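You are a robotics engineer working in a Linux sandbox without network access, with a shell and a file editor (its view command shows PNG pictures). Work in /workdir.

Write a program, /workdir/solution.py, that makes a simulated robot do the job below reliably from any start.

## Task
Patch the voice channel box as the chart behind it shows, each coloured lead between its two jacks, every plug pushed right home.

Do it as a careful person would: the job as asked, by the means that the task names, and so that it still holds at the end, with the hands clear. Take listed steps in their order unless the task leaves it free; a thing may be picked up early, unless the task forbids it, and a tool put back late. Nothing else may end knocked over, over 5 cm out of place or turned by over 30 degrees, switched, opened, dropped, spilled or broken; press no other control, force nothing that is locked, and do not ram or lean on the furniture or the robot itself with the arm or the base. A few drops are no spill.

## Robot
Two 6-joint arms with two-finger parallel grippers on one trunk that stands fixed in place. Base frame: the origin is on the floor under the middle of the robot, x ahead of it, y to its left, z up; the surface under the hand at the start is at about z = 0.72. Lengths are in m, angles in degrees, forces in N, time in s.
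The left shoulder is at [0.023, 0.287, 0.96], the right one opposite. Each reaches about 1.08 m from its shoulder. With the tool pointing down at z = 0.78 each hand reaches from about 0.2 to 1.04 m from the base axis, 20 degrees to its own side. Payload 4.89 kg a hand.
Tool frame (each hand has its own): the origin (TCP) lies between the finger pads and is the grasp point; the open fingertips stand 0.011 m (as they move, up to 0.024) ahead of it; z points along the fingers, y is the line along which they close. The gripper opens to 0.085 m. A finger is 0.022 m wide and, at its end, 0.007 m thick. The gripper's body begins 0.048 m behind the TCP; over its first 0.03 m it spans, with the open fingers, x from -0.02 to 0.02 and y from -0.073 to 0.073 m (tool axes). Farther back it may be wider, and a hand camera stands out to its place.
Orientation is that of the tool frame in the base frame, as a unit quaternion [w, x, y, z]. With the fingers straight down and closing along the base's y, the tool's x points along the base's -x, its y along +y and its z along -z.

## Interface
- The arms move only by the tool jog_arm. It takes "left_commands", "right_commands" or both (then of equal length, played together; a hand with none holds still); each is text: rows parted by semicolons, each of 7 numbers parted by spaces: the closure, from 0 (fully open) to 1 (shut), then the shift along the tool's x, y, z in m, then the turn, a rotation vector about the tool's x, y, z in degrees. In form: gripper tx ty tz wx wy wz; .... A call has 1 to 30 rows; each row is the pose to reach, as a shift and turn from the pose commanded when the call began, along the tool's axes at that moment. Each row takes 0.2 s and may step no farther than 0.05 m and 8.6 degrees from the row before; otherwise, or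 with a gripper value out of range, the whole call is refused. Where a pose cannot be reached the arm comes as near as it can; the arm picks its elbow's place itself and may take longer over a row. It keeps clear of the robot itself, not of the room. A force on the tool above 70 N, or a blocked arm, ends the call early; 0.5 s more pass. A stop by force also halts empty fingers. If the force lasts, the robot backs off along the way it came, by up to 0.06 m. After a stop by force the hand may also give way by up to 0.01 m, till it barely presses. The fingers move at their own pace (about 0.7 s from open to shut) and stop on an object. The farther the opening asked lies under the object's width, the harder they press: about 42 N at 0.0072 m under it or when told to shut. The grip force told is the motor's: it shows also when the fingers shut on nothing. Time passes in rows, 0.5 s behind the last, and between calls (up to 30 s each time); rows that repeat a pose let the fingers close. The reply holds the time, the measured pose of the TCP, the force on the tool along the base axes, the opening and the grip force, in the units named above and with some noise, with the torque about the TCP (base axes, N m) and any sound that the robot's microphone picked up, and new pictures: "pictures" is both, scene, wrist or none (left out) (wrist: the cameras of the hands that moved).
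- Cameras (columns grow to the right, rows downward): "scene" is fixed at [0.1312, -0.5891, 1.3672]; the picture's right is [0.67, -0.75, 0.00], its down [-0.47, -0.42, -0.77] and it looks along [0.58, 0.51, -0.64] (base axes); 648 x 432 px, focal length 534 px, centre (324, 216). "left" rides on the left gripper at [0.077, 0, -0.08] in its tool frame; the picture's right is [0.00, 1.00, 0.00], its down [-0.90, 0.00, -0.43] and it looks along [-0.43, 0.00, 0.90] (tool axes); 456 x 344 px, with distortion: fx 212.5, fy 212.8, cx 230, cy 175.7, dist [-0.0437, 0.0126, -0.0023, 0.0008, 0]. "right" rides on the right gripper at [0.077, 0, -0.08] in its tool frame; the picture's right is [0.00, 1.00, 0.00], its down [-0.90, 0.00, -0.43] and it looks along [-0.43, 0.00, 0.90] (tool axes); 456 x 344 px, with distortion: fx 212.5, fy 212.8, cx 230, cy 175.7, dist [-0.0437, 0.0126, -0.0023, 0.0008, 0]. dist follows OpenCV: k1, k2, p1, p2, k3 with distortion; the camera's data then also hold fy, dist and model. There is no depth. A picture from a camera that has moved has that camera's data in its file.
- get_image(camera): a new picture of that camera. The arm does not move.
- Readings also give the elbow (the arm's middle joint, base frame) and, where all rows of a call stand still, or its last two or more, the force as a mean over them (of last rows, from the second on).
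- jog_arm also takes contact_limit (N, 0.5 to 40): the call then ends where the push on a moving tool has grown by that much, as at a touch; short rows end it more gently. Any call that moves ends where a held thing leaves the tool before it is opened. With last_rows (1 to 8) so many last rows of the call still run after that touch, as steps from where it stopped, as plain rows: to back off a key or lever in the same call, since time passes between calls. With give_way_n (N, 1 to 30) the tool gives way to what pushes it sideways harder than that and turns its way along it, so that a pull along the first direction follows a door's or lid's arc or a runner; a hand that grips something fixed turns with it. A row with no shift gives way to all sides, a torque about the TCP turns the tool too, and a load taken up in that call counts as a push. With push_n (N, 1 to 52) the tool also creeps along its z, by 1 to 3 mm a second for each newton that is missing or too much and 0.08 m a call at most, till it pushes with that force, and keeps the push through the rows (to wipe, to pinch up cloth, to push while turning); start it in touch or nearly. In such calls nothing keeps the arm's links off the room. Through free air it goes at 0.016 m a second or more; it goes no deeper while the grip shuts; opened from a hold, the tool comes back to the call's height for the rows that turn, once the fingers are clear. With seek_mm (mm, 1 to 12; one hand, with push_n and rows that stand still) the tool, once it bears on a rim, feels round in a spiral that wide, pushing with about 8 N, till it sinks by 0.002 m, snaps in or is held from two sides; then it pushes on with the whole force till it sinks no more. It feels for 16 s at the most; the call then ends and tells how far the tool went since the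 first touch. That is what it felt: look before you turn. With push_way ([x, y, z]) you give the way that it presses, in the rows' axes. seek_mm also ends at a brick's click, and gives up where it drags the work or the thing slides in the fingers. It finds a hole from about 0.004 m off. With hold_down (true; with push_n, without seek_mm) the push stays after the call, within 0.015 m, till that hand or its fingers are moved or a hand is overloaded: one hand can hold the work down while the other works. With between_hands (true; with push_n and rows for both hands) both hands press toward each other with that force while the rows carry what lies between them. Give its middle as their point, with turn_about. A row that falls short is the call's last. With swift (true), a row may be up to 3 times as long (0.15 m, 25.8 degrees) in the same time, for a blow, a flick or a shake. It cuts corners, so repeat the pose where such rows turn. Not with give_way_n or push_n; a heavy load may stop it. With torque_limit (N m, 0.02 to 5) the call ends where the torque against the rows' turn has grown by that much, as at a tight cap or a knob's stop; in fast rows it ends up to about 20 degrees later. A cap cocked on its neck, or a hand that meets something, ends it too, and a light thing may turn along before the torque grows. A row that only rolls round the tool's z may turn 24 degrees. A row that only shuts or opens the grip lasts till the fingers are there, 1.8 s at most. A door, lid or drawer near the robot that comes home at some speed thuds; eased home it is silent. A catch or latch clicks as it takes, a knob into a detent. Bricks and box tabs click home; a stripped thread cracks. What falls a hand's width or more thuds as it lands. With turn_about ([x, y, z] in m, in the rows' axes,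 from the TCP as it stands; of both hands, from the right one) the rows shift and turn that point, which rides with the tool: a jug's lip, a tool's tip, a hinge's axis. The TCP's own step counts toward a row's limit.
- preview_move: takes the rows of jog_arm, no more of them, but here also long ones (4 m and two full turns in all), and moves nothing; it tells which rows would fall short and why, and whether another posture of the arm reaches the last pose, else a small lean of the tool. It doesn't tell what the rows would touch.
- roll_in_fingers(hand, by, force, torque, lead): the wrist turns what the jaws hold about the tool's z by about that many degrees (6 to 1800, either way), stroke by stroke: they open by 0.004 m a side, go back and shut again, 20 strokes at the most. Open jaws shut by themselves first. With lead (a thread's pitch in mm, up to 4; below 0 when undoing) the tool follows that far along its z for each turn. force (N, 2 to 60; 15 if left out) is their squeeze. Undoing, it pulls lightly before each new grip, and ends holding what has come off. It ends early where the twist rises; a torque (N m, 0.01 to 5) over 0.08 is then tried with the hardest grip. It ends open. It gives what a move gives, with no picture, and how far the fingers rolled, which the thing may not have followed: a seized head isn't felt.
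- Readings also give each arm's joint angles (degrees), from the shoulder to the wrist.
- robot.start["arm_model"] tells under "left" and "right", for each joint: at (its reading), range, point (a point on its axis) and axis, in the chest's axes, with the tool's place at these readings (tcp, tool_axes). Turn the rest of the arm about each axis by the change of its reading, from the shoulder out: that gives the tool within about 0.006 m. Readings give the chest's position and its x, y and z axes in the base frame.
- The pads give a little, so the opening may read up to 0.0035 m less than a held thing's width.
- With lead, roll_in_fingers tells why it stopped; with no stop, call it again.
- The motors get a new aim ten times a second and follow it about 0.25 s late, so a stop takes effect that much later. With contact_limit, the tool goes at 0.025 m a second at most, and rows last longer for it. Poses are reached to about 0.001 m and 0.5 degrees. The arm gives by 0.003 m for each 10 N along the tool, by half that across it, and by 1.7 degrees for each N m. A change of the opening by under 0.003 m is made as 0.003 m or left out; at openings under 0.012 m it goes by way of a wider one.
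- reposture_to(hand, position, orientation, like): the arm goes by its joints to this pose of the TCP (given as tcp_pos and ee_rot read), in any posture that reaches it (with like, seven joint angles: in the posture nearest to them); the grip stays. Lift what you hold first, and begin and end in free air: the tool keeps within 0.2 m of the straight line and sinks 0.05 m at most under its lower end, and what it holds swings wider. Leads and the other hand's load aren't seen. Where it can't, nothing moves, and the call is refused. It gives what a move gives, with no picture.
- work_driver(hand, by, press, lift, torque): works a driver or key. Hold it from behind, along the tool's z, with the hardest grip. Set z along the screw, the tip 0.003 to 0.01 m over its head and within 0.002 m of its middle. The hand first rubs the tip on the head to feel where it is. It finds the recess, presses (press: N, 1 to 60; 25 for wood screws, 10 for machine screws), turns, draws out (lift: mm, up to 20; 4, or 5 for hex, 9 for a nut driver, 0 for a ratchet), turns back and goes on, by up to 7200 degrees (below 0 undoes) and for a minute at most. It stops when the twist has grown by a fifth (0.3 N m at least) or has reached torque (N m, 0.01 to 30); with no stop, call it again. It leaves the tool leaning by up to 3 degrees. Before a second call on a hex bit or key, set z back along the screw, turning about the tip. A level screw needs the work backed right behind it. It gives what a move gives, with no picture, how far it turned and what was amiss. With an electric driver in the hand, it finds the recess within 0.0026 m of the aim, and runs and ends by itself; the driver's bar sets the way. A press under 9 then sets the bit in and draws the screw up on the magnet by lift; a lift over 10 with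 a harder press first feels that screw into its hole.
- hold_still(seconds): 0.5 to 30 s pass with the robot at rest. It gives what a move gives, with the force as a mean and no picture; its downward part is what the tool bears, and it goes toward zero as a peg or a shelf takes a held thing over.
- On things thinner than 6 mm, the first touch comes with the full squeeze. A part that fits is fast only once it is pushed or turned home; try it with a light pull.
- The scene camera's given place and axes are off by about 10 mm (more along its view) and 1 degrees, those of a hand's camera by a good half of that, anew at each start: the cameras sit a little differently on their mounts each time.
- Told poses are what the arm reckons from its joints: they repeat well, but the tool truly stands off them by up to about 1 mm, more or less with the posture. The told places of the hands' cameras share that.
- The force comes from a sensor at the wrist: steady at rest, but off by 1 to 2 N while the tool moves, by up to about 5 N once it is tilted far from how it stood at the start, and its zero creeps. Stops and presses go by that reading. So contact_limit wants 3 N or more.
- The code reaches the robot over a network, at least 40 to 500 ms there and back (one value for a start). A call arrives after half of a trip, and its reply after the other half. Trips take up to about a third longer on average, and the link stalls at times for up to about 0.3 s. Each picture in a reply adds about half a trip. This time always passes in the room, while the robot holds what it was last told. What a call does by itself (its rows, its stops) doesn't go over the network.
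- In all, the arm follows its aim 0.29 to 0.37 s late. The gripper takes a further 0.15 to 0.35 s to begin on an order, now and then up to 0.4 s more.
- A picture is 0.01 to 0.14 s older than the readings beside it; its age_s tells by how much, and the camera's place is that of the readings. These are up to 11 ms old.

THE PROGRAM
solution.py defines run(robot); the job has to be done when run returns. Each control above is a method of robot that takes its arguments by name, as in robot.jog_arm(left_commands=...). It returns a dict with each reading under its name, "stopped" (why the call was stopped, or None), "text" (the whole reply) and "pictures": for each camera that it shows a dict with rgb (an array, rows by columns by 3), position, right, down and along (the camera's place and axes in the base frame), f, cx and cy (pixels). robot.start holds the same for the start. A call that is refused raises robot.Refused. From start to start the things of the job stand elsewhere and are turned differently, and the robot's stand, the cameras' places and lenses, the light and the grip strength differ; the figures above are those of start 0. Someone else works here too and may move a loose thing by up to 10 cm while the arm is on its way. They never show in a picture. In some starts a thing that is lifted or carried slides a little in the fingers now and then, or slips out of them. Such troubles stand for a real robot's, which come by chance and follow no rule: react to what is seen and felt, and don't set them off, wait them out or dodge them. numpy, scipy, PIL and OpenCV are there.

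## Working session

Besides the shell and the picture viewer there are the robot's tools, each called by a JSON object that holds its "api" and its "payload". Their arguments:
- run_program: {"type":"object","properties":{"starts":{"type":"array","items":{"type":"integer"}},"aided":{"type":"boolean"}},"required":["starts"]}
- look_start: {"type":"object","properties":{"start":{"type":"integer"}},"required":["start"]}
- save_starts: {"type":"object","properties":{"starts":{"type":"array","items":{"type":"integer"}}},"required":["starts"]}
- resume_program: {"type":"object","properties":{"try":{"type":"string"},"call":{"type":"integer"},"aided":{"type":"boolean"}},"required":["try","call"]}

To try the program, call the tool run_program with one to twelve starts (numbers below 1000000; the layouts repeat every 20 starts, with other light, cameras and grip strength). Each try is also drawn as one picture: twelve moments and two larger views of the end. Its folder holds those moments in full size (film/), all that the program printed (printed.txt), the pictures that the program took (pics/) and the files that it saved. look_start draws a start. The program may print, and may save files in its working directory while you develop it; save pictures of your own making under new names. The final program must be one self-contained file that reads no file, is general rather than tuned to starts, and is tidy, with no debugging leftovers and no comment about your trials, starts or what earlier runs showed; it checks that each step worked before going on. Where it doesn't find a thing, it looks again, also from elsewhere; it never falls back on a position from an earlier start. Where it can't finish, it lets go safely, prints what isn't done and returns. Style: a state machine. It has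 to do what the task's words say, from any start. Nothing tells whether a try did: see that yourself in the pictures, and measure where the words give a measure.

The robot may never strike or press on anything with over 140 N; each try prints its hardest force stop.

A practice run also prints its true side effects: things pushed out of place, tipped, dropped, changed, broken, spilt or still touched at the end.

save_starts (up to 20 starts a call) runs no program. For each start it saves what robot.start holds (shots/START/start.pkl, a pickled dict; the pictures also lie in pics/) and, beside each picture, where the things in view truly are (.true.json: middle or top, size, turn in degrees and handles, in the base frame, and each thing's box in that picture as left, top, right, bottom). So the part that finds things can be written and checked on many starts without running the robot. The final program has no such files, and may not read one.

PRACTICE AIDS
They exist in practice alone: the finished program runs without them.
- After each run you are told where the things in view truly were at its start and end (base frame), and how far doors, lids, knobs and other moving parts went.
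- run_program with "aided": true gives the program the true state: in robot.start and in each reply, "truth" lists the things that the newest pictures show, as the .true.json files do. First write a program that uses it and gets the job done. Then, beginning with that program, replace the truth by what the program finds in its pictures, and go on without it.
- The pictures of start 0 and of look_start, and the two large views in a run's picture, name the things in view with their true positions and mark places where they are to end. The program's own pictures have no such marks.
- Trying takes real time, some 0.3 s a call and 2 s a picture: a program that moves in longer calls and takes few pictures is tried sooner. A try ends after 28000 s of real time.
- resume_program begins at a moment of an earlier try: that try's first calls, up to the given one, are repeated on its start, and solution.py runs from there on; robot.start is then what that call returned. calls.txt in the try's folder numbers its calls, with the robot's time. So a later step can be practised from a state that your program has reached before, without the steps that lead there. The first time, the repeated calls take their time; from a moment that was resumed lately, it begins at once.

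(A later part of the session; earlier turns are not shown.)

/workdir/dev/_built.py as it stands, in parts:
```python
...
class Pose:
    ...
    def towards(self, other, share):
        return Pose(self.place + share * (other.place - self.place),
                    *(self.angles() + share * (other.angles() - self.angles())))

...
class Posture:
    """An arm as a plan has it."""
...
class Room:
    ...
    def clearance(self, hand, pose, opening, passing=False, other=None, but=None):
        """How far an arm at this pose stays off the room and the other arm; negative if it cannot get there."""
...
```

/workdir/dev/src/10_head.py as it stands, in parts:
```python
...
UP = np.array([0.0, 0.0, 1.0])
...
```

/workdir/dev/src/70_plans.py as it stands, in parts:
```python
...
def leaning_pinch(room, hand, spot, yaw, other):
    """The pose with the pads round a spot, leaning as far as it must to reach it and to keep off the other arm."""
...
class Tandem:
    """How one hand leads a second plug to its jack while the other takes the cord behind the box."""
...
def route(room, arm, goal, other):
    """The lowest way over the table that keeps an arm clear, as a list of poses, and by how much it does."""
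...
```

```bash
cd /workdir/dev && cat src/70_plans.py
```

```text
# ---------------------------------------------------------------- planning

@dataclass
class Grasp:
    """A way to take a plug; a direct one lets it go on into a jack."""
    hand: str
    plug: Plug
    pose: Pose
    direct: bool
    merit: float

    def lookout(self):
        return self.pose.backed(0.06).shifted(UP * 0.02)

    def fitted_to(self, plug):
        """The same grasp on a better measure of its plug."""
        yaw = self.pose.yaw + wrapped(bearing(plug.way) - bearing(self.plug.way))
        pitch = self.pose.pitch - self.direct * (plug.rise() - self.plug.rise())
        return Grasp(self.hand, plug, grasp_pose(plug, yaw, pitch), self.direct, self.merit)


def own_yaw(hand, yaw):
    """The yaw among its full turns that lies in the range of this arm's wrist."""
    return wrapped(yaw + 30 * SIDE[hand]) - 30 * SIDE[hand]


def grasp_pose(plug, yaw, pitch):
    """The pose whose pads reach well under the plug's axis and end short of its shoulder."""
    along = plug.way @ tool_axes(yaw, pitch)
    along = along * np.sign(along[0])
    low_side = -1.0 if along[2] > -1e-6 else 1.0
    corner = np.array([low_side * PAD_HALF_WIDTH, 0.0, PAD_END])
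    middle = (corner - 0.005 * np.array([-along[2], 0.0, along[0]])
              - low_side * along * max(2 * PAD_HALF_WIDTH * along[0] - BARREL_HALF, 0.002))
    return pose_with(middle, plug.middle, yaw, pitch)


def grasps(room, plug, hands, direct):
    """The ways to take a plug that the arms can reach."""
    tail = bearing(-plug.way)
    if direct:
        options = [(tail, -slant - plug.rise(), abs(slant - 45) / 30) for slant in (45, 40, 35)]
    else:
        options = [(tail + flip, pitch, abs(pitch) / 100 + flip / 2000)
                   for flip in (0, 180) for pitch in (0, -15, 15, -30, 30)]
    for hand, (yaw, pitch, cost) in itertools.product(hands, options):
        grasp = Grasp(hand, plug, grasp_pose(plug, own_yaw(hand, yaw), pitch), direct, 0.0)
        gap = min(room.clearance(hand, pose, GRASP_OPENING) for pose in (grasp.pose, grasp.lookout()))
        wrist = grasp.pose.backed(HAND_LENGTH).place
        tall_things_near = wrist[0] > room.box.middle[0] - 0.1 and not room.in_lane(wrist, 0.04)
        if gap > (0.008 if direct else -0.002) and not (tall_things_near and abs(pitch) > 20):
            grasp.merit = (direct + 30 * min(gap, 0.025) - cost + 0.1 * SIDE[hand] * np.tanh(wrist[1] / 0.15)
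                           - 0.2 * abs(plug.middle[1] - room.box.middle[1]))
            yield grasp


def best_grasp(room, plugs, hands):
    found = [grasp for plug in plugs for direct in (True, False) for grasp in grasps(room, plug, hands, direct)]
    return max(found, key=lambda grasp: grasp.merit, default=None)


def side_lookouts(room, grasp):
    """Poses that show a plug from both sides of the hand's way to it."""
    for side in (-1, 1):
        poses = [grasp.lookout().shifted(heading(grasp.pose.yaw + 90) * side * 0.07 + UP * height)
                 for height in (0.03, 0.06, 0.10)]
        yield from [pose for pose in poses if room.clearance(grasp.hand, pose, FULL_OPENING) > 0.025][:1]


def squarely_held(colour):
    """A plug in the tool frame, as a faultless direct grasp holds it."""
    plug = Plug(colour, np.zeros(3), heading(180))
    return grasp_pose(plug, 0.0, -45.0).to_tool(plug)


def upright_pose(held, place, yaw):
    """The pose that holds a plug pin down with its shoulder at this place."""
    return pose_with(held.point(SHOULDER), place, yaw, np.degrees(np.arctan2(held.way[0], held.way[2])))


def way_out(seat):
    """The poses by which the hand leaves a plug that is home."""
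    away = -heading(seat.yaw)
    return [seat.backed(0.035), seat.shifted(away * 0.11 + UP * 0.045), seat.shifted(away * 0.16 + UP * 0.12)]


def seats(room, hand, held, jack):
    """Poses with the plug home in its jack, each with a merit for keeping off the other plugs."""
    for turn in range(-45, 46, 5):
        pose = upright_pose(held, room.box.jack(jack), room.box.yaw + turn)
        way_in = [pose.shifted(UP * LIFT_OVER_JACK - heading(pose.yaw) * back) for back in (0.0, 0.02, 0.04)]
        gap = min(room.clearance(hand, at, RELEASE_OPENING, but=jack) for at in [pose] + way_in + way_out(pose))
        yield 400 * min(gap, 0.005) - abs(turn) / 100, pose


def resting_places(room, colour, jack):
    """Places for a plug within its cord's reach of a jack, each with a merit for being bare and easy to grasp."""
    anchor = room.box.jack(jack)
    for turn in range(-66, 67, 6):
        way = heading(room.box.yaw + 180 + turn)
        plug = Plug(colour, anchor + way * TETHER + UP * (TABLE_Z + PLUG_RADIUS - anchor[2]), way)
        free = room.on_map(room.to_anything, plug.point(np.linspace(-0.05, TIP, 8))).min()
        off_plugs = min([segment_distance(room.box.jack(other), anchor, anchor + way * TETHER)
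                         for other in room.seated if other != jack] + [0.03])
        dragged = Plug(colour, plug.point(-0.02), way)
        direct = max((grasp.merit for grasp in grasps(room, dragged, HANDS, True)), default=0.0)
        yield 30 * min(free, 0.04) + 20 * off_plugs + direct - abs(turn) / 200, plug


def best_of(options):
    return max(options, key=lambda option: option[0])[1]


def seat_and_rest(room, hand, held, jack):
    """A seat for a lead's first plug and a place for the other one, to which the cord runs well aside of the pin."""
    pairs = itertools.product(seats(room, hand, held, jack), resting_places(room, held.colour, jack))
    return best_of((seat_merit + rest_merit + min(abs(wrapped(bearing(-rest.way) - seat.yaw)), 70) / 25, (seat, rest))
                   for (seat_merit, seat), (rest_merit, rest) in pairs)


class MouthSearch:
    """The odds of where a jack's mouth lies from where the pin is expected, learnt from light touches.

    A plug turns in the fingers far more easily than it moves across them, so most of the doubt
    lies ahead of the hand and behind it.  A touch near the mouth sinks into its bevel.
    """
    AHEAD, ASIDE, LEVEL = np.meshgrid(np.arange(-0.008, 0.0101, 0.0005), np.arange(-0.003, 0.0031, 0.0005),
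                                      np.arange(-0.006, 0.0061, 0.0005), indexing="ij")

    def __init__(self):
        self.odds = ((4 * bell(self.AHEAD - 0.0005, 0.001) + bell(self.AHEAD - 0.003, 0.005))
                     * (bell(self.ASIDE, 0.0007) + 0.03) * (bell(self.LEVEL, 0.0012) + 0.05))

    def best(self):
        chance = ndimage.gaussian_filter(self.odds.sum(2), 1.6)
        at = np.unravel_index(np.argmax(chance), chance.shape) + (0,)
        return self.AHEAD[at], self.ASIDE[at]

    def missed(self, ahead, aside, sunk):
        off = np.hypot(self.AHEAD - ahead, self.ASIDE - aside)
        bevel = np.interp(off, [0.001, 0.002, 0.003, 0.004], [0.003, 0.002, 0.0006, 0.0])
        self.odds *= (bell(sunk - self.LEVEL - bevel, 0.0008) + 0.02) * np.interp(off, [0.0008, 0.002], [0.05, 1.0])
        self.odds = ndimage.gaussian_filter1d(self.odds, 1.0, axis=0) / self.odds.sum()


def leaning_pinch(room, hand, spot, yaw, other):
    """The pose with the pads round a spot, leaning as far as it must to reach it and to keep off the other arm."""
    outward = bearing(spot - SHOULDER_PLACE * [1.0, SIDE[hand], 1.0])
    options = []
    for lean, toward in [(0, 0)] + list(itertools.product((15, 28, 40), outward - SIDE[hand] * np.array([0, 30, 60]))):
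        ahead, left, _ = np.sin(np.radians(lean)) * heading(toward - yaw)
        pose = pose_with(PAD_MIDDLE, spot, yaw, *np.degrees(np.arcsin([ahead, left / np.sqrt(1 - ahead ** 2)])))
        gap = min(room.clearance(hand, at, 0.04, other=other) for at in (pose, pose.backed(0.08)))
        spare = min(arm_joints(hand, at)[1] for at in (pose, pose.backed(0.08)))
        options.append((min(gap, 0.05) + min(spare, 15) / 1500 - lean / 5000, pose))
    return best_of(options)


@dataclass
class Tandem:
    """How one hand leads a second plug to its jack while the other takes the cord behind the box."""
    slack: Pose
    taut: Pose
    pinch: Pose
    steps: list
    stretch: Pose
    gap: float


def tandems(room, hand, helper, held, seat, anchor):
    """The ways to do that, each with the least gap that the two arms keep."""
    root, end = room.box.jack(anchor) + UP * (SHOULDER - TAIL), seat.to_room(held).point(TAIL)
    back = heading(room.box.yaw)
    apex = min(((root + end) / 2 + UP * 0.02 + back * far for far in np.arange(0.10, 0.18, 0.002)),
               key=lambda spot: abs(np.linalg.norm(spot - root) + np.linalg.norm(spot - end) - CORD_LENGTH))
    top = root + (apex - root) * 0.25 + UP * 0.105
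    across = room.box.yaw + 75 * np.sign(np.cross(back, root - end)[2])
    for yaw, flip in itertools.product(-SIDE[hand] * np.array([10, 35]), (0, 180, -180)):
        along = direction(np.radians(yaw + 180), np.radians(35))
        slack, taut, beyond = (pose_with(held.point(TAIL), root + along * (CORD_LENGTH + more), yaw, seat.pitch)
                               for more in (-0.04, 0.0, 0.015))
        leads = [taut, pose_with(held.point(TAIL), top - heading((yaw + seat.yaw) / 2) * 0.15, (yaw + seat.yaw) / 2,
                                 seat.pitch), seat.shifted(UP * 0.07), seat.shifted(UP * LIFT_OVER_JACK)]
        hold = apex - back * 0.03 + UP * 0.04
        spots = [(root + along * np.linalg.norm(apex - root), yaw), (top, (yaw + across) / 2), (hold, across)]
        helps = [leaning_pinch(room, helper, spot, facing + flip, Posture(hand, lead, 0.013))
                 for (spot, facing), lead in zip(spots, leads)]
        helps.append(helps[-1])
        steps = list(zip(leads, helps))
        gap = min(min(room.clearance(helper, a[1].towards(b[1], share), 0.02, other=holder),
                      room.clearance(hand, holder.pose, 0.013) + 0.03)
                  for a, b in zip(steps, steps[1:]) for share in (0.0, 0.33, 0.67)
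                  for holder in [Posture(hand, a[0].towards(b[0], share), 0.013)])
        yield Tandem(slack, beyond, helps[0], steps[1:], helps[-1].shifted(apex + back * 0.012 - hold), gap)


def route(room, arm, goal, other):
    """The lowest way over the table that keeps an arm clear, as a list of poses, and by how much it does."""
    def gap(pose):
        return room.clearance(arm.hand, pose, arm.opening, True, other)

    ends = [(pose.place, gap(pose) - 0.002) for pose in (arm.pose, goal)]

    def margin(pose):
        return gap(pose) - min([0.028] + [least + 0.15 * np.linalg.norm(pose.place - end) for end, least in ends])

    options = []
    for upright, height in itertools.product((False, True), (0.0, 0.90, 0.96, 1.02, 1.08)):
        high = [pose.raised_to(height) for pose in (arm.pose, goal)]
        poses = [arm.pose] + [Pose(pose.place, pose.yaw, 10.0) if upright else pose for pose in high] + [goal]
        least = min(margin(a.towards(b, share)) for a, b in zip(poses, poses[1:])
                    for share in np.linspace(0, 1, 2 + int(a.steps_to(b, 0.03, 10))))
        options.append((least, [b for a, b in zip(poses, poses[1:]) if a.steps_to(b, 0.001, 0.2) > 1]))
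        if least >= 0:
            break
    return max(options, key=lambda option: option[0])


def patching_order(wiring):
    """The colours in an order that leaves the way to each OUT jack free of a plug in front of it."""
    def blocked(order):
        return sum(wiring[early][1][1] == wiring[late][0][1] for early, late in itertools.combinations(order, 2))

    from_the_right = sorted(wiring, key=lambda colour: -sum(column for _, column in wiring[colour]))
    return list(min(itertools.permutations(from_the_right), key=blocked))
```

```bash
cd /workdir/dev && cat src/80_job.py
```

```text
# ---------------------------------------------------------------- the job

class Job:
    """The state machine: each state is a method that does one step and returns the next state."""

    def __init__(self, robot):
        self.arms = {hand: Arm(robot, hand) for hand in HANDS}
        self.room = Room()
        self.wiring = {}
        self.home = set()
        self.last_seen = {}
        self.tries = Counter()
        self.colour = self.jack = self.grasp = self.arm = self.held = self.seat = self.tandem = self.once_gripped = None

    # ------------------------------------------------------------ helpers

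    def other(self, arm):
        return self.arms[HANDS[arm.hand == HANDS[0]]]

    def arm_near(self, place):
        return self.arms["left" if place[1] > 0 else "right"]

    def anchor(self):
        """The jack in which the other plug of the lead in work stands, or None."""
        return next((jack for jack in self.wiring[self.colour] if jack in self.room.seated and jack != self.jack), None)

    def depth(self):
        """How far the held plug's tip should be under the panel."""
        return self.seat.place[2] + PIN - self.arm.pose.place[2]

    def before_box(self):
        """The pose in front of the box from which the hand goes to its seat."""
        return self.seat.shifted(UP * 0.05 - heading(self.seat.yaw) * (0.13 - ROW_V[self.jack[0]]))

    def travel(self, arm, goal):
        margin, poses = route(self.room, arm, goal, self.other(arm))
        return all(arm.move(pose) for pose in poses) if margin > -0.02 else arm.feel_along(poses, 8)

    def park(self, arm):
        goal = Pose(PARKING_PLACE * [1.0, SIDE[arm.hand], 1.0], 0.0, 0.0)
        return arm.pose.steps_to(goal, 0.01, 3.0) < 1 or self.travel(arm, goal)

    def look(self, arm, target, distance, yaw, tilt):
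        """A picture of target from about this distance, or from farther where the hand needs more room."""
        self.park(self.other(arm))
        arm.closure = 0.0
        poses = [camera_pose(target, distance + farther, yaw, tilt + steeper)
                 for farther in (0.0, 0.03, 0.06, 0.10, 0.14) for steeper in (0, 10, 20)]
        gaps = [min(self.room.clearance(arm.hand, pose, FULL_OPENING, True), 0.015) for pose in poses]
        if max(gaps) > 0:
            self.travel(arm, poses[int(np.argmax(gaps))])
        return arm.view()

    def look_twice(self, arm, target, distance, yaw=0.0):
        yaw -= 15 * SIDE[arm.hand]
        target = target + heading(yaw) * 0.1 * distance
        return [self.look(arm, target, distance, yaw, tilt) for tilt in (5, 33)]

    def loose_plugs(self, views, middle, half, least):
        plugs = find_plugs(views, self.colour, middle, half, least)
        seated = [self.room.box.jack(jack) + UP * SHOULDER for jack in self.room.seated]
        return [plug for plug in plugs if self.room.to_box(plug.point(np.array([0.0, SHOULDER]))).min() > 0.003
                and self.room.to_chart(plug.middle) > 0.008 and plug.middle[2] > TABLE_Z
                and (plug.middle[2] < TABLE_Z + 0.015 or plug.score > least + 0.08)
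                and all(np.linalg.norm(plug.middle - place) > 0.02 for place in seated)]

    def search(self):
        """The loose plugs of the lead in work, sought first where they were last seen."""
        middle = self.room.box.middle
        places = [np.array([middle[0] + x, middle[1] + y, TABLE_Z])
                  for x, y in ((-0.05, 0.24), (-0.05, -0.24), (-0.18, 0.0), (0.05, 0.0))]
        if self.colour in self.last_seen:
            places.insert(0, self.last_seen[self.colour])
        yaw = (0, 35, -35)[self.tries["search", self.colour] % 3]
        for place in places:
            views = self.look_twice(self.arm_near(place), place, 0.38, yaw)
            self.room.map_table(views, self.colour)
            for rough in self.loose_plugs(views, place, (0.24, 0.28), 0.6)[:3]:
                views = self.look_twice(self.arm_near(rough.middle), rough.middle, 0.23, yaw)
                plugs = self.loose_plugs(views, rough.middle, (0.09, 0.09), 0.8)
                if plugs:
                    self.last_seen[self.colour] = plugs[0].middle
                    return plugs
        return []

    # ------------------------------------------------------------ states

    def find_box(self):
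        for hand, (y, tilt) in itertools.product(HANDS[::-1], ((0.0, 25), (0.12, 35), (-0.12, 15))):
            arm = self.arms[hand]
            self.room.box = find_box(self.look(arm, np.array([0.72, y, TABLE_Z]), 0.44, 0.0, tilt))
            if self.room.box is not None:
                return self.calibrate
        return self.finish

    def read_chart(self):
        box = self.room.box
        for hand, (yaw, tilt) in itertools.product(HANDS, ((0, 65), (20, 70), (-20, 60))):
            view = self.look(self.arms[hand], box.middle + [0.22, 0.0, 0.13], 0.42, yaw, tilt)
            chart = find_chart(view, box)
            self.room.chart = chart or self.room.chart
            wiring = chart and read_wiring(view, chart)
            if wiring:
                self.wiring = {colour: wiring[colour] for colour in patching_order(wiring)}
                return self.survey
        return self.finish

    def calibrate(self):
        for hand in HANDS[::-1]:
            arm, box = self.arms[hand], self.room.box
            views, panels, result = [], [], None
            for yaw, tilt in ((0, 8), (35, 25), (0, 50), (-35, 25), (20, 40), (-20, 40), (0, 20)):
                view = self.look(arm, box.middle, 0.23, box.yaw + yaw, tilt)
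                panel = find_box(view)
                if panel is not None:
                    views.append(view)
                    panels.append(panel)
                result = calibrate(views, panels) if len(views) >= 4 else None
                if result is not None:
                    break
            if result is None:
                return self.retry("calibrate", 3, self.find_box)
            arm.mount, self.room.box = result
        return self.read_chart

    def survey(self):
        found = []
        for arm in self.arms.values():
            place = self.room.box.middle + [-0.06, 0.26 * SIDE[arm.hand], -PANEL_HEIGHT]
            views = self.look_twice(arm, place, 0.42)
            self.room.map_table(views)
            for self.colour in COLOURS:
                found += self.loose_plugs(views, place, (0.24, 0.28), 0.75)
        self.last_seen = {plug.colour: plug.middle for plug in sorted(found, key=lambda plug: plug.score)}
        return self.choose

    def retry(self, what, most, state):
        self.tries[what] += 1
        return state if self.tries[what] <= most else self.finish

    def choose(self):
        """Picks the next jack: a lead's empty ones first, then those whose plug is not home."""
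        for colour, jacks in self.wiring.items():
            left = sorted((jack for jack in jacks if jack not in self.home),
                          key=lambda jack: (jack in self.room.seated, jack[0] != FIRST_ROW))
            if left and self.tries[colour] < MOST_TRIES:
                self.colour, self.jack = colour, left[0]
                self.tries[colour] += 1
                self.tries["regrip"] = 0
                return self.check_box
        return self.finish

    def check_box(self):
        """Looks at the box, which may have been moved, and at the table in front of it."""
        box = self.room.box
        arm = self.arm_near(self.last_seen.get(self.colour, box.middle))
        view = self.look(arm, box.middle - heading(box.yaw) * 0.05, 0.36, box.yaw, 22)
        self.room.map_table([view], self.colour)
        panel = find_box(view, box)
        if panel is None or panel.gap_to(box) > 0.0022:
            return self.measure_box
        return self.fetch()

    def measure_box(self):
        for (yaw, tilt), arm in itertools.product(((0, 15), (30, 25), (-30, 25)), self.arms.values()):
            rough = find_box(self.look(arm, self.room.box.middle, 0.40, yaw, tilt))
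            panel = rough and find_box(self.look(arm, rough.middle, 0.24, rough.yaw + yaw, tilt), rough)
            if panel is not None:
                self.room.box = panel
                break
        return self.fetch()

    def fetch(self):
        self.once_gripped = self.push
        return self.reach_in if self.jack in self.room.seated else self.locate

    def locate(self):
        self.grasp = best_grasp(self.room, self.search(), HANDS)
        if self.grasp is not None:
            self.arm = self.arms[self.grasp.hand]
            return self.aim
        self.tries["search", self.colour] += 1
        if self.anchor() is not None and self.tries["search", self.colour] % 2 == 0:
            self.jack, self.once_gripped = self.anchor(), self.unplug
            return self.reach_in
        return self.choose

    def aim(self):
        """Measures the chosen plug from close by and brings the open hand before it."""
        arm, grasp = self.arm, self.grasp
        self.park(self.other(arm))
        arm.closure = 0.0
        views = [arm.view() for pose in side_lookouts(self.room, grasp) if self.travel(arm, pose)]
        if not self.travel(arm, grasp.lookout().shifted(UP * 0.04)) or not arm.feel(grasp.lookout(), 6):
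            return self.withdraw
        views.append(arm.view())
        plug = measure_plug(views, grasp.plug) if len(views) > 1 else fit_plug(views, grasp.plug, False)
        if plug.score < 0.7 or np.linalg.norm(plug.middle - grasp.plug.middle) > 0.012:
            return self.withdraw
        self.grasp = grasp.fitted_to(plug)
        return self.take

    def take(self):
        arm, pose = self.arm, self.grasp.pose
        arm.grip(GRASP_OPENING)
        if not arm.feel(pose.shifted(UP * 0.02), 6):
            return self.withdraw
        arm.feel(pose.shifted(-UP * 0.003), 4, 0.002)
        short = arm.pose.place[2] - pose.place[2]
        if short > 0.004:
            return self.withdraw
        arm.move(pose.shifted(UP * max(short + 0.0012, 0.0)))
        arm.grip(0.0)
        self.held = arm.pose.to_tool(self.grasp.plug)
        self.held.middle[1] = 0.0
        if not arm.holds_something() or not arm.feel(arm.pose.shifted(UP * 0.06), 8):
            return self.let_go
        return self.carry if self.grasp.direct and arm.holds_plug() else self.stage

    def withdraw(self):
        self.arm.feel(self.arm.pose.backed(0.03).shifted(UP * 0.06), 8)
        return self.choose

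    def let_go(self):
        self.last_seen[self.colour] = self.arm.pose.place * [1, 1, 0] + UP * TABLE_Z
        self.arm.grip(max(GRASP_OPENING, self.arm.opening + 0.01))
        return self.withdraw

    def put_down(self):
        """After a carry that was stopped: lowers what the hand still holds until it touches, and lets go."""
        arm = self.arm
        if arm.holds_something():
            lower = [arm.pose.shifted(-UP * drop) for drop in np.arange(0.0, arm.pose.place[2] - TABLE_Z, 0.01)]
            clear = list(itertools.takewhile(lambda pose: self.room.clearance(arm.hand, pose, arm.opening) > 0.01, lower))
            arm.feel_along(clear[-1:], 5)
        return self.let_go

    def lay_other_end(self, goal, landing):
        """Lifts the lead clear of the table and lowers it till its other plug touches down at landing."""
        arm = self.arm
        here = arm.pose.place
        hang = Pose(np.r_[here[:2], HANG_HEIGHT], goal.yaw, goal.pitch)
        over = Pose(np.r_[landing[:2] - heading(goal.yaw)[:2] * 0.05, HANG_HEIGHT], goal.yaw, goal.pitch)
        if not (arm.feel_along([arm.pose.raised_to(0.95), hang], 12) and arm.move(over, 0.012)):
            return False
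        arm.stand(10)
        return arm.move(over.shifted(UP * (TABLE_Z + 0.26 - HANG_HEIGHT)), 0.015)

    def stage(self):
        """Lays the held plug in front of the box, where it can be taken directly."""
        arm, held = self.arm, self.held
        rest = best_of(resting_places(self.room, self.colour, self.anchor() or self.jack))
        yaw = own_yaw(arm.hand, bearing(-rest.way * np.sign(held.way[0])))
        pitch = -np.degrees(np.arctan(held.way[2] / held.way[0]))
        goal = pose_with(held.middle, rest.middle, yaw, pitch)
        if self.anchor() is None:
            aside = np.sign(np.cross(rest.way, arm.pose.place - rest.middle)[2]) * np.cross(UP, rest.way)
            lifted = self.lay_other_end(goal, rest.point(-0.04) + aside * 0.14)
        else:
            lifted = arm.feel_along([arm.pose.raised_to(0.90), goal.raised_to(0.90)], 12)
        if not (lifted and arm.feel(goal.shifted(UP * 0.04), 12)):
            return self.put_down
        arm.feel(goal.shifted(-UP * 0.002), 4)
        return self.let_go

    def carry(self):
        """Brings a lead's first plug over its jack, and leaves the other one on the table in front."""
        arm = self.arm
        if self.anchor() is not None:
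            return self.stretch_cord
        self.seat, rest = seat_and_rest(self.room, arm.hand, self.held, self.jack)
        self.last_seen[self.colour] = rest.middle
        if not self.lay_other_end(self.seat, rest.point(0.02)):
            return self.put_down
        above = self.seat.shifted(UP * LIFT_OVER_JACK)
        way = [self.before_box(), above.shifted(-heading(above.yaw) * 0.06), above]
        return self.enter if arm.feel_along(way, 12) and arm.holds_plug() else self.back_out

    def stretch_cord(self):
        """Draws the cord straight from the seated plug, so that the other hand knows where it is."""
        arm, helper = self.arm, self.other(self.arm)
        self.seat = best_of(seats(self.room, arm.hand, self.held, self.jack))
        self.tandem = max(tandems(self.room, arm.hand, helper.hand, self.held, self.seat, self.anchor()),
                          key=lambda tandem: min(tandem.gap, 0.04))
        if not arm.feel_along([arm.pose.raised_to(0.90), self.tandem.slack.shifted(UP * 0.02)], 6):
            return self.back_out
        arm.feel(self.tandem.slack, 6)
        arm.feel(self.tandem.taut, 3, 0.002)
        return self.pinch_cord if arm.holds_plug() else self.back_out

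    def pinch_cord(self):
        helper, pinch = self.other(self.arm), self.tandem.pinch
        helper.closure = 0.3
        if self.travel(helper, pinch.backed(0.08)) and helper.feel(pinch, 5):
            helper.grip(0.0)
        return self.lead_in if helper.holds_something() else self.back_out

    def lead_in(self):
        """Both hands move together: the plug goes over its jack, the cord's middle behind the box."""
        arm, helper = self.arm, self.other(self.arm)
        arrived = all(move({arm: lead, helper: hold}, 0.005, turn=3.0, contact_limit=8) for lead, hold in self.tandem.steps)
        return self.enter if arrived and arm.holds_plug() else self.back_out

    def leave_cord(self):
        """Lets the helping hand open and takes it away."""
        helper = self.other(self.arm)
        if self.tandem is not None:
            self.tandem = None
            helper.grip(0.02)
            helper.feel(helper.pose.backed(0.10), 5)
            self.park(helper)

    def back_out(self):
        """Takes a plug that would not go in away from the box, to be grasped anew."""
        arm = self.arm
        self.leave_cord()
        if not arm.holds_something():
            return self.let_go
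        arm.feel_along([arm.pose.raised_to(self.seat.place[2] + 0.09), self.before_box().shifted(UP * 0.04)], 12)
        return self.stage

    def enter(self):
        """Feels for the jack's mouth; each try allows for another turn of the plug in the fingers."""
        arm, held, yaw = self.arm, self.held, self.seat.yaw
        search = MouthSearch()
        arm.heard = ""
        for _ in range(8):
            ahead, aside = search.best()
            self.held = Plug(held.colour, held.middle, Rotation.from_rotvec([0.0, ahead / TIP, 0.0]).apply(held.way))
            self.seat = upright_pose(self.held, self.room.box.jack(self.jack) + heading(yaw + 90) * aside, yaw)
            above = self.seat.shifted(UP * (PIN + 0.005))
            if not arm.feel(above, 9):
                break
            arm.feel(above.shifted(-UP * 0.015), 9, 0.001)
            if self.depth() > 0.007:
                return self.push
            if not arm.holds_plug():
                break
            search.missed(ahead, aside, self.depth())
            arm.move(above)
        return self.back_out

    def push(self):
        arm = self.arm
        arm.feel(Pose(arm.told_place - UP * (PIN + 0.014 - self.depth()), self.seat.yaw, self.seat.pitch), 27, 0.002)
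        depth = self.depth()
        if depth < 0.010 and arm.holds_plug():
            return self.back_out
        self.room.seated[self.jack] = self.colour
        if "snap" in arm.heard:
            self.home.add(self.jack)
            return self.release
        self.tries["regrip"] += 1
        return self.regrip if self.tries["regrip"] <= 2 else self.release

    def regrip(self):
        """Lets the plug stand in its jack and takes it anew, squarely and high enough to push it home."""
        arm = self.arm
        depth = min(self.depth(), 0.023)
        arm.grip(RELEASE_OPENING)
        self.held = squarely_held(self.colour)
        self.seat = upright_pose(self.held, self.room.box.jack(self.jack), self.seat.yaw)
        arm.feel(self.seat.shifted(UP * (PIN - depth)), 8)
        self.once_gripped = self.push
        return self.grip_standing

    def reach_in(self):
        """Brings the open fingers round a plug that stands in its jack."""
        self.held = squarely_held(self.colour)
        self.arm, self.seat = best_of((merit, (arm, seat)) for arm in self.arms.values()
                                      for merit, seat in seats(self.room, arm.hand, self.held, self.jack))
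        arm, around = self.arm, self.seat.shifted(UP * (0.0 if self.jack in self.home else 0.006))
        self.park(self.other(arm))
        arm.heard = ""
        if not self.travel(arm, self.before_box().shifted(UP * 0.08)):
            return self.withdraw
        arm.grip(GRASP_OPENING)
        if not arm.feel_along([around.backed(0.04).shifted(UP * 0.02 - heading(around.yaw) * 0.04),
                               around.backed(0.03), around], 8):
            return self.release
        return self.grip_standing

    def grip_standing(self):
        self.arm.grip(0.0)
        if self.arm.opening > 0.005:
            return self.once_gripped
        self.home.discard(self.jack)
        self.room.seated.pop(self.jack)
        return self.release

    def unplug(self):
        """Draws a plug out again, so that its lead can be lifted and laid anew."""
        arm = self.arm
        if not arm.feel(self.seat.shifted(UP * LIFT_OVER_JACK), 35, 0.002):
            return self.release
        self.home.discard(self.jack)
        self.room.seated.pop(self.jack)
        return self.carry

    def release(self):
        arm = self.arm
        if self.tandem is not None:
            self.other(arm).feel(self.tandem.stretch, 5, 0.002)
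            self.leave_cord()
        arm.grip(RELEASE_OPENING)
        for pose in way_out(replace(self.seat, place=arm.pose.place)):
            arm.feel(pose, 5)
        return self.choose

    def finish(self):
        for arm in self.arms.values():
            self.park(arm)
        return None

    def run(self):
        state = self.find_box
        while state is not None:
            state = state()


def run(robot):
    Job(robot).run()
```

```bash
cd /workdir/dev && cat devtail.py build.sh resume.py sides.py sh.py lib.py lg.py
```

```text
# ======== development wrapper
import pickle, time, traceback, os
np.set_printoptions(precision=4, suppress=True, linewidth=200)
DEV = dict(scene=False, stop_after=None, peek=('enter', 'regrip', 'back_out', 'put_down', 'grip_standing'))
class Rec:
    def __init__(s, robot):
        s.r = robot; s.start = robot.start; s.Refused = robot.Refused; s.log = []; s.clock = 0; s.n = 0; s.tag = ''; s.notes = open('notes.txt', 'w'); s.job = None
    def say(s, *a):
        print(f'[{s.n} {s.clock:.0f}s]', *a, file=s.notes, flush=True)
    def jog_arm(s, **k):
        rep = s.r.jog_arm(**k); s.n += 1; s.clock = rep['clock']
        h = 'left' if 'left_commands' in k else 'right'
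        s.log.append((s.n, s.tag, h, {a: b for a, b in rep.items() if a != 'text'}))
        if 'left_commands' in k and 'right_commands' in k and 'right hand' in (rep['stopped'] or ''): h = 'right'
        for a in rep:
            if 'out of reach' in a: s.say('  !! reach', s.tag, a[:6], rep[a])
        for x in HANDS:
            if rep[x + '_joint angles'][5] > 140: s.say('  !! fold', s.tag, x, rep[x + '_joint angles'])
        if (rep['stopped'] or rep.get('heard')) and not (s.tag in ('take', 'stage', 'enter') and k.get('contact_limit') in (4, 9) and 'as much' in (rep['stopped'] or '') and not rep.get('heard')):
            s.say('  !', s.tag, h, rep[h + '_tcp_pos'], 'F', rep[h + '_force'], 'open', rep[h + '_opening'], 'lim', k.get('contact_limit'), rep.get('heard', ''), (rep['stopped'] or '').replace('the force on the tool changed by as much as was asked', 'contact').split('; the commanded')[0])
        return rep
    def get_image(s, **k):
        rep = s.r.get_image(**k); s.n += 1
        j = s.job
        s.log.append((s.n, s.tag, k['camera'], {**{a: b for a, b in rep.items() if a != 'text'}, 'ctx': dict(
            colour=j.colour, jack=j.jack, holder=j.arm and j.arm.hand, held=j.held and (j.held.middle.copy(), j.held.way.copy()), seated=dict(j.room.seated), home=set(j.home), seat=j.seat and (j.seat.place, j.seat.yaw, j.seat.pitch), last_seen=dict(j.last_seen), covered=np.packbits(j.room.covered),
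            box=j.room.box and (j.room.box.middle, j.room.box.yaw), chart=j.room.chart and (j.room.chart.middle, j.room.chart.yaw),
            arms={h: (a.pose.place, a.pose.yaw, a.pose.pitch, a.mount, a.opening) for h, a in j.arms.items()})}))
        return rep
    def __getattr__(s, name):
        return getattr(s.r, name)
def _wrap(name, rec, fmt):
    f = globals()[name]
    def g(*a, **k):
        r = f(*a, **k); rec.say('   ', name, fmt(r, *a)); return r
    globals()[name] = g
def _pl(p): return f'({p.middle[0]:.3f},{p.middle[1]:.3f},{p.middle[2]:.3f} b{bearing(p.way):.0f} e{np.degrees(np.arcsin(p.way[2])):.0f} s{p.score:.2f})'
def _true(rec, job):
    r = [e[3] for e in rec.log if 'clock' in e[3]][-1] if rec.log else {}
    T = [t for t in r.get('truth', []) if t['name'] == f'{job.colour} jumper plug']
    if not T or job.jack is None or job.arm is None: return ''
    j = job.room.box.jack(job.jack); t = min(T, key=lambda t: np.linalg.norm(t['centre'] - j)); d = (t['centre'] - j) * 1e3
    return f"true {d @ heading(job.arm.pose.yaw):.1f} {d @ heading(job.arm.pose.yaw + 90):.1f} {d[2]:.1f} tilt {t['tilt']} pitch {job.arm.pose.pitch:.0f}"
def _near(rec, p):
    r = [e[3] for e in rec.log if 'truth' in e[3]]
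    T = [t for t in r[-1]['truth'] if t['name'] == f'{p.colour} jumper plug'] if r else []
    if not T: return ''
    c = p.point(0.0135); t = min(T, key=lambda t: np.linalg.norm(t['centre'] - c)); d = (t['centre'] - c) * 1e3; side = unit(np.cross(UP, p.way))
    return f"err along {d @ p.way:.1f} side {d @ side:.1f} up {d @ np.cross(p.way, side):.1f} rise {t['tilt'] - 90 - p.rise():.0f}"
def run(robot):
    rec = Rec(robot); job = Job(rec); rec.job = job
    _wrap('best_grasp', rec, lambda g, room, plugs, *a: ' '.join(map(_pl, plugs)) + ' -> ' + (g and f'{g.hand} {_pl(g.plug)} pitch {g.pose.pitch:.0f} yaw {g.pose.yaw:.0f} direct {g.direct} merit {g.merit:.2f}' or 'None'))
    _wrap('seat_and_rest', rec, lambda r, room, *a: f'turn {r[0].yaw - room.box.yaw:.0f} rest {_pl(r[1])} rel {wrapped(bearing(-r[1].way) - r[0].yaw):.0f}')
    _wrap('measure_plug', rec, lambda p, v, *a: f'{len(v)} {_pl(p)} ' + _near(rec, p))
    _wrap('find_plugs', rec, lambda r, v, c, *a: c + ' ' + ' '.join(map(_pl, r)))
    _t = tandems
    def tandems_(*a):
        r = list(_t(*a)); t = max(r, key=lambda t: min(t.gap, 0.04)); rec.say('    tandem', a[1], np.round([x.gap * 1e3 for x in r]), t.pinch.angles().round(), t.stretch.angles().round()); return r
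    globals()['tandems'] = tandems_
    _r = route
    def route_(*a):
        r = _r(*a)
        if r[0] < -0.005: rec.say('    tight route', rec.tag, round(r[0], 3))
        return r
    globals()['route'] = route_
    _m = MouthSearch.missed
    def missed(self, *a):
        rec.say('    missed', np.round(np.array(a) * 1e3, 1), _true(rec, job)); _m(self, *a)
    MouthSearch.missed = missed
    globals().get('dev_setup', lambda *a: None)(rec, job)
    counts = Counter(); last = ''
    try:
        state = globals().get('dev_first', lambda j: j.find_box)(job)
        while state is not None:
            rec.tag = state.__name__; counts[rec.tag] += 1
            if rec.tag in DEV['peek'] and job.arm: job.arm.view()
            if rec.tag == 'release' and DEV.get('gap', True): job.arm.view()
            if rec.tag == 'choose' and DEV.get('side', True) and last == 'release' and job.anchor():
                tag = rec.tag; rec.tag = 'side'; a = job.arm; b = job.room.box
                a.closure = 0.0; job.travel(a, camera_pose(b.point([0.04, 0.0]) + UP * 0.07, 0.27, b.yaw - 65 * SIDE[a.hand], 66)); a.view(); rec.tag = tag
            last = rec.tag
            if rec.tag not in ('choose', 'check_box', 'aim', 'take', 'withdraw'): rec.say(rec.tag, job.colour, job.jack, _true(rec, job) if rec.tag in ('enter', 'push', 'release', 'regrip', 'grip_standing', 'back_out', 'unplug') else '')
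            state = state()
            if DEV['stop_after'] and counts[DEV['stop_after'][0]] >= DEV['stop_after'][1]: break
    except Exception:
        traceback.print_exc(file=rec.notes); print(traceback.format_exc()[-600:])
    finally:
        Z = {}
        for e in rec.log:
            for c in COLOURS:
                T = [t for t in e[3].get('truth', []) if t['name'] == c + ' jumper plug']
                if len(T) == 2: Z[c] = [round((t['centre'][2] - 0.772) * 1e3) for t in T]
        if Z: print('proud', *[f'{c[0]}{z}' for c, z in Z.items() if any(z)], end=' ')
        rec.notes.close()
        print('home', len(job.home), 't', round(rec.clock), *[f'{k} {v}' for k, v in counts.items() if k in ('locate', 'stage', 'put_down', 'back_out', 'regrip', 'reach_in', 'unplug', 'measure_box', 'take_cord')])
        for e in rec.log:
            for p in e[3].get('pictures', {}).values(): p.pop('rgb', None) if DEV.get('light') else None
        pickle.dump((robot.start, rec.log), open('log.pkl', 'wb'))
#!/bin/bash
# build.sh [extra file]: development build; build.sh final: the clean program
cd /workdir/dev
if [ "$1" = final ]; then cat src/[0-9]*.py > ../solution.py; else cat src/[0-9]*.py devtail.py $1 > ../solution.py; fi
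python3 -c "import ast;ast.parse(open('/workdir/solution.py').read())" && wc -l ../solution.py
import glob
def restore(job, run):
    """Takes the job's state from the newest picture before the resumed moment."""
    start = job.arms['left'].robot.start
    for f in glob.glob(f'/workdir/runs/{run:03d}_*/log.pkl'):
        st, log = pickle.load(open(f, 'rb'))
        hit = [k for k, e in enumerate(log) if abs(e[3].get('clock', -9) - start['clock']) < 0.8 and all(np.allclose(e[3][h + '_tcp_pos'], start[h + '_tcp_pos'], atol=0.002) for h in HANDS)]
        if hit: break
    else: raise RuntimeError('no match')
    c = [e[3]['ctx'] for e in log[:hit[-1] + 2] if 'ctx' in e[3]][-1]
    job.colour, job.jack = c['colour'], c['jack']
    job.room.seated = dict(c['seated']); job.room.box = Panel(*c['box']); job.room.chart = Panel(*c['chart'], CHART_SLOPE, CHART_SCALE)
    job.wiring = {'blue':[('OUT',3),('IN',5)],'white':[('OUT',4),('IN',3)],'yellow':[('OUT',2),('IN',4)],'red':[('OUT',0),('IN',2)]}
    for h, a in job.arms.items():
        a.mount = c['arms'][h][3]; a.closure = 1.0 if a.opening < 0.017 else float(np.clip(1 - a.opening / 0.085, 0, 1))
    job.arm = job.arms[c['holder']]; job.held = c['held'] and Plug(job.colour, *c['held'])
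    job.home = set(c.get('home', c['seated'])); job.seat = c.get('seat') and Pose(*c['seat']); job.last_seen = dict(c.get('last_seen', {}))
    for e in log[:hit[-1] + 1]:
        if e[1] in ('survey', 'check_box') and 'ctx' in e[3]: job.room.map_table([View(e[3]['pictures'][e[2]], e[3]['ctx']['arms'][e[2]][3])], job.colour)
def report(job, tag):
    arm = job.arm; r = [e[3] for e in arm.robot.log if 'clock' in e[3]][-1]; h = arm.hand
    j = job.room.box.jack(job.jack); est = arm.pose.to_room(job.held); f = heading(arm.pose.yaw); side = heading(arm.pose.yaw + 90)
    T = [t for t in r.get('truth', []) if t['name'] == job.colour + ' jumper plug']
    t = min(T, key=lambda t: np.linalg.norm(t['centre'] - j)) if T else None
    F = np.array(r.get(h + '_mean force', r[h + '_force'])); M = np.array(r[h + '_torque']); tip = est.point(TIP) - j
    print(f"{tag:8s} t{r['clock']:.0f} tip {tip@f*1e3:5.1f} {tip@side*1e3:5.1f} {tip[2]*1e3:5.1f} pitch {arm.pose.pitch:.1f} F {F@f:5.1f} {F@side:5.1f} {F[2]:5.1f} M {M@side:5.2f} op {arm.opening*1e3:.1f}",
          t and f"true c {(t['centre']-j)@f*1e3:.1f} {(t['centre']-j)[2]*1e3:.1f} tilt {t['tilt']}", arm.heard, (arm.stopped or '')[:20], [v for k, v in r.items() if 'went' in k], file=arm.robot.notes)
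# sides.py runs tag cols scale [starts]: pictures with that tag, one row a start
from lg import *
import sys
tag=sys.argv[2]; cols=int(sys.argv[3]); ims=[]
for run in sys.argv[1].split(','):
  for s,(st,log) in loadall(int(run)).items():
    if len(sys.argv)>5 and str(s) not in sys.argv[5].split(','): continue
    row=[]
    for n,t,h,r in log:
        if t==tag and 'ctx' in r:
            i=np.ascontiguousarray(np.asarray(r['pictures'][h]['rgb'])[::-1,::-1,::-1][60:290,90:370]); c=r['ctx']
            cv2.putText(i,f"s{s} {n} {c['colour'][0]}{c['jack'][0][0]}{c['jack'][1]}",(3,16),0,0.6,(0,255,255),2); row.append(i)
    if row: ims+=(row+[row[0]*0]*cols)[:cols]
mont(ims,cols,'z.png',float(sys.argv[4]))
# sh.py run start tags cols scale [first last] : pictures taken in those states
from lg import *
import sys
run,start=int(sys.argv[1]),int(sys.argv[2]); tags=sys.argv[3].split(','); cols=int(sys.argv[4]); sc=float(sys.argv[5])
lo,hi=(int(sys.argv[6]),int(sys.argv[7])) if len(sys.argv)>6 else (0,10**6)
st,log=load(run,start); ims=[]
for n,tag,h,r in log:
    if (tag in tags or tags==['all']) and lo<=n<=hi and h in r.get('pictures',{}) and 'rgb' in r['pictures'][h]:
        i=np.asarray(r['pictures'][h]['rgb'])[...,::-1]
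        i=np.ascontiguousarray(i[::-1,::-1]) if h!='scene' else cv2.resize(i,(456,304),interpolation=cv2.INTER_AREA)
        cv2.putText(i,f'{n} {tag} {h}',(3,14),0,0.5,(0,255,255),1); ims.append(i)
mont(ims,cols,'z.png',sc); print(len(ims))
import glob,pickle,re,json,time,os
_src=''.join(open(f).read() for f in sorted(glob.glob('/workdir/dev/src/[0-9]*.py')))
open('/workdir/dev/_built.py','w').write(_src)
from _built import *
from mont import mont
def loadall(run):
    out={}
    for f in glob.glob(f'/workdir/runs/{run:03d}_*/log.pkl'):
        out[int(re.search(r'start(\d+)',f).group(1))]=pickle.load(open(f,'rb'))
    return dict(sorted(out.items()))
np.set_printoptions(precision=4,suppress=True,linewidth=200)
from lib import *
def load(run,start=None):
    f=glob.glob(f'/workdir/runs/{run:03d}_start{"*" if start is None else start}/log.pkl')[0]
    return pickle.load(open(f,'rb'))
def truths(r,name): return [t for t in r.get('truth',[]) if name in t['name']]
```

```bash
cd /workdir/dev && python3 - <<'E'
import re
s=open('src/70_plans.py').read()
old=s[s.index("        hold = apex - back * 0.03 + UP * 0.04\n"):s.index("def route(")]
new='''        spots = [(root + along * np.linalg.norm(apex - root), yaw), (top, (yaw + across) / 2),
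                 (apex - back * 0.03 + UP * 0.04, across), (apex + back * 0.012, across)]
        pinch, passing, hold, stretch = (leaning_pinch(room, helper, spot, facing + flip, Posture(hand, lead, 0.013))
                                         for (spot, facing), lead in zip(spots, leads))
        steps = list(zip(leads + [seat], (pinch, passing, hold, hold, stretch)))
        gap = min(min(room.clearance(helper, a[1].towards(b[1], share), 0.02, other=holder),
                      room.clearance(hand, holder.pose, 0.013, but=anchor) + 0.03)
                  for a, b in zip(steps, steps[1:]) for share in (0.0, 0.33, 0.67, 1.0)
                  for holder in [Posture(hand, a[0].towards(b[0], share), 0.013)])
        yield Tandem(slack, beyond, pinch, steps[1:-1], stretch, gap)


'''
s=s.replace(old,new)
open('src/70_plans.py','w').write(s)
E
cat t9.py; ./build.sh
```

```text
from lg import *
st,log=load(25,2)
n,tag,h,r=[e for e in log if 'ctx' in e[3]][0]; c=r['ctx']; v=View(r['pictures'][h],c['arms'][h][3]); o='left' if h=='right' else 'right'
p=Pose(*c['arms'][o][:3]); S=4
im=cv2.resize(np.clip(v.rgb*1.8,0,255).astype(np.uint8)[...,::-1],None,fx=S,fy=S,interpolation=cv2.INTER_CUBIC)
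def px(l): return tuple(((v.project(p.place+p.axes()@np.array(l))+0.5)*S).astype(int))
for x in np.arange(-0.10,0.11,0.02):
    for z in np.arange(-0.18,0.03,0.02):
        cv2.circle(im,px([x,0,z]),3 if abs(x)>1e-6 and abs(z+0.1)>1e-6 else 5,(0,255,0) if abs(x)>1e-6 and abs(z+0.1)>1e-6 else (0,0,255),-1)
cv2.imwrite('z.png',im[::-1,::-1][40*S:270*S,80*S:290*S])
1574 ../solution.py
```

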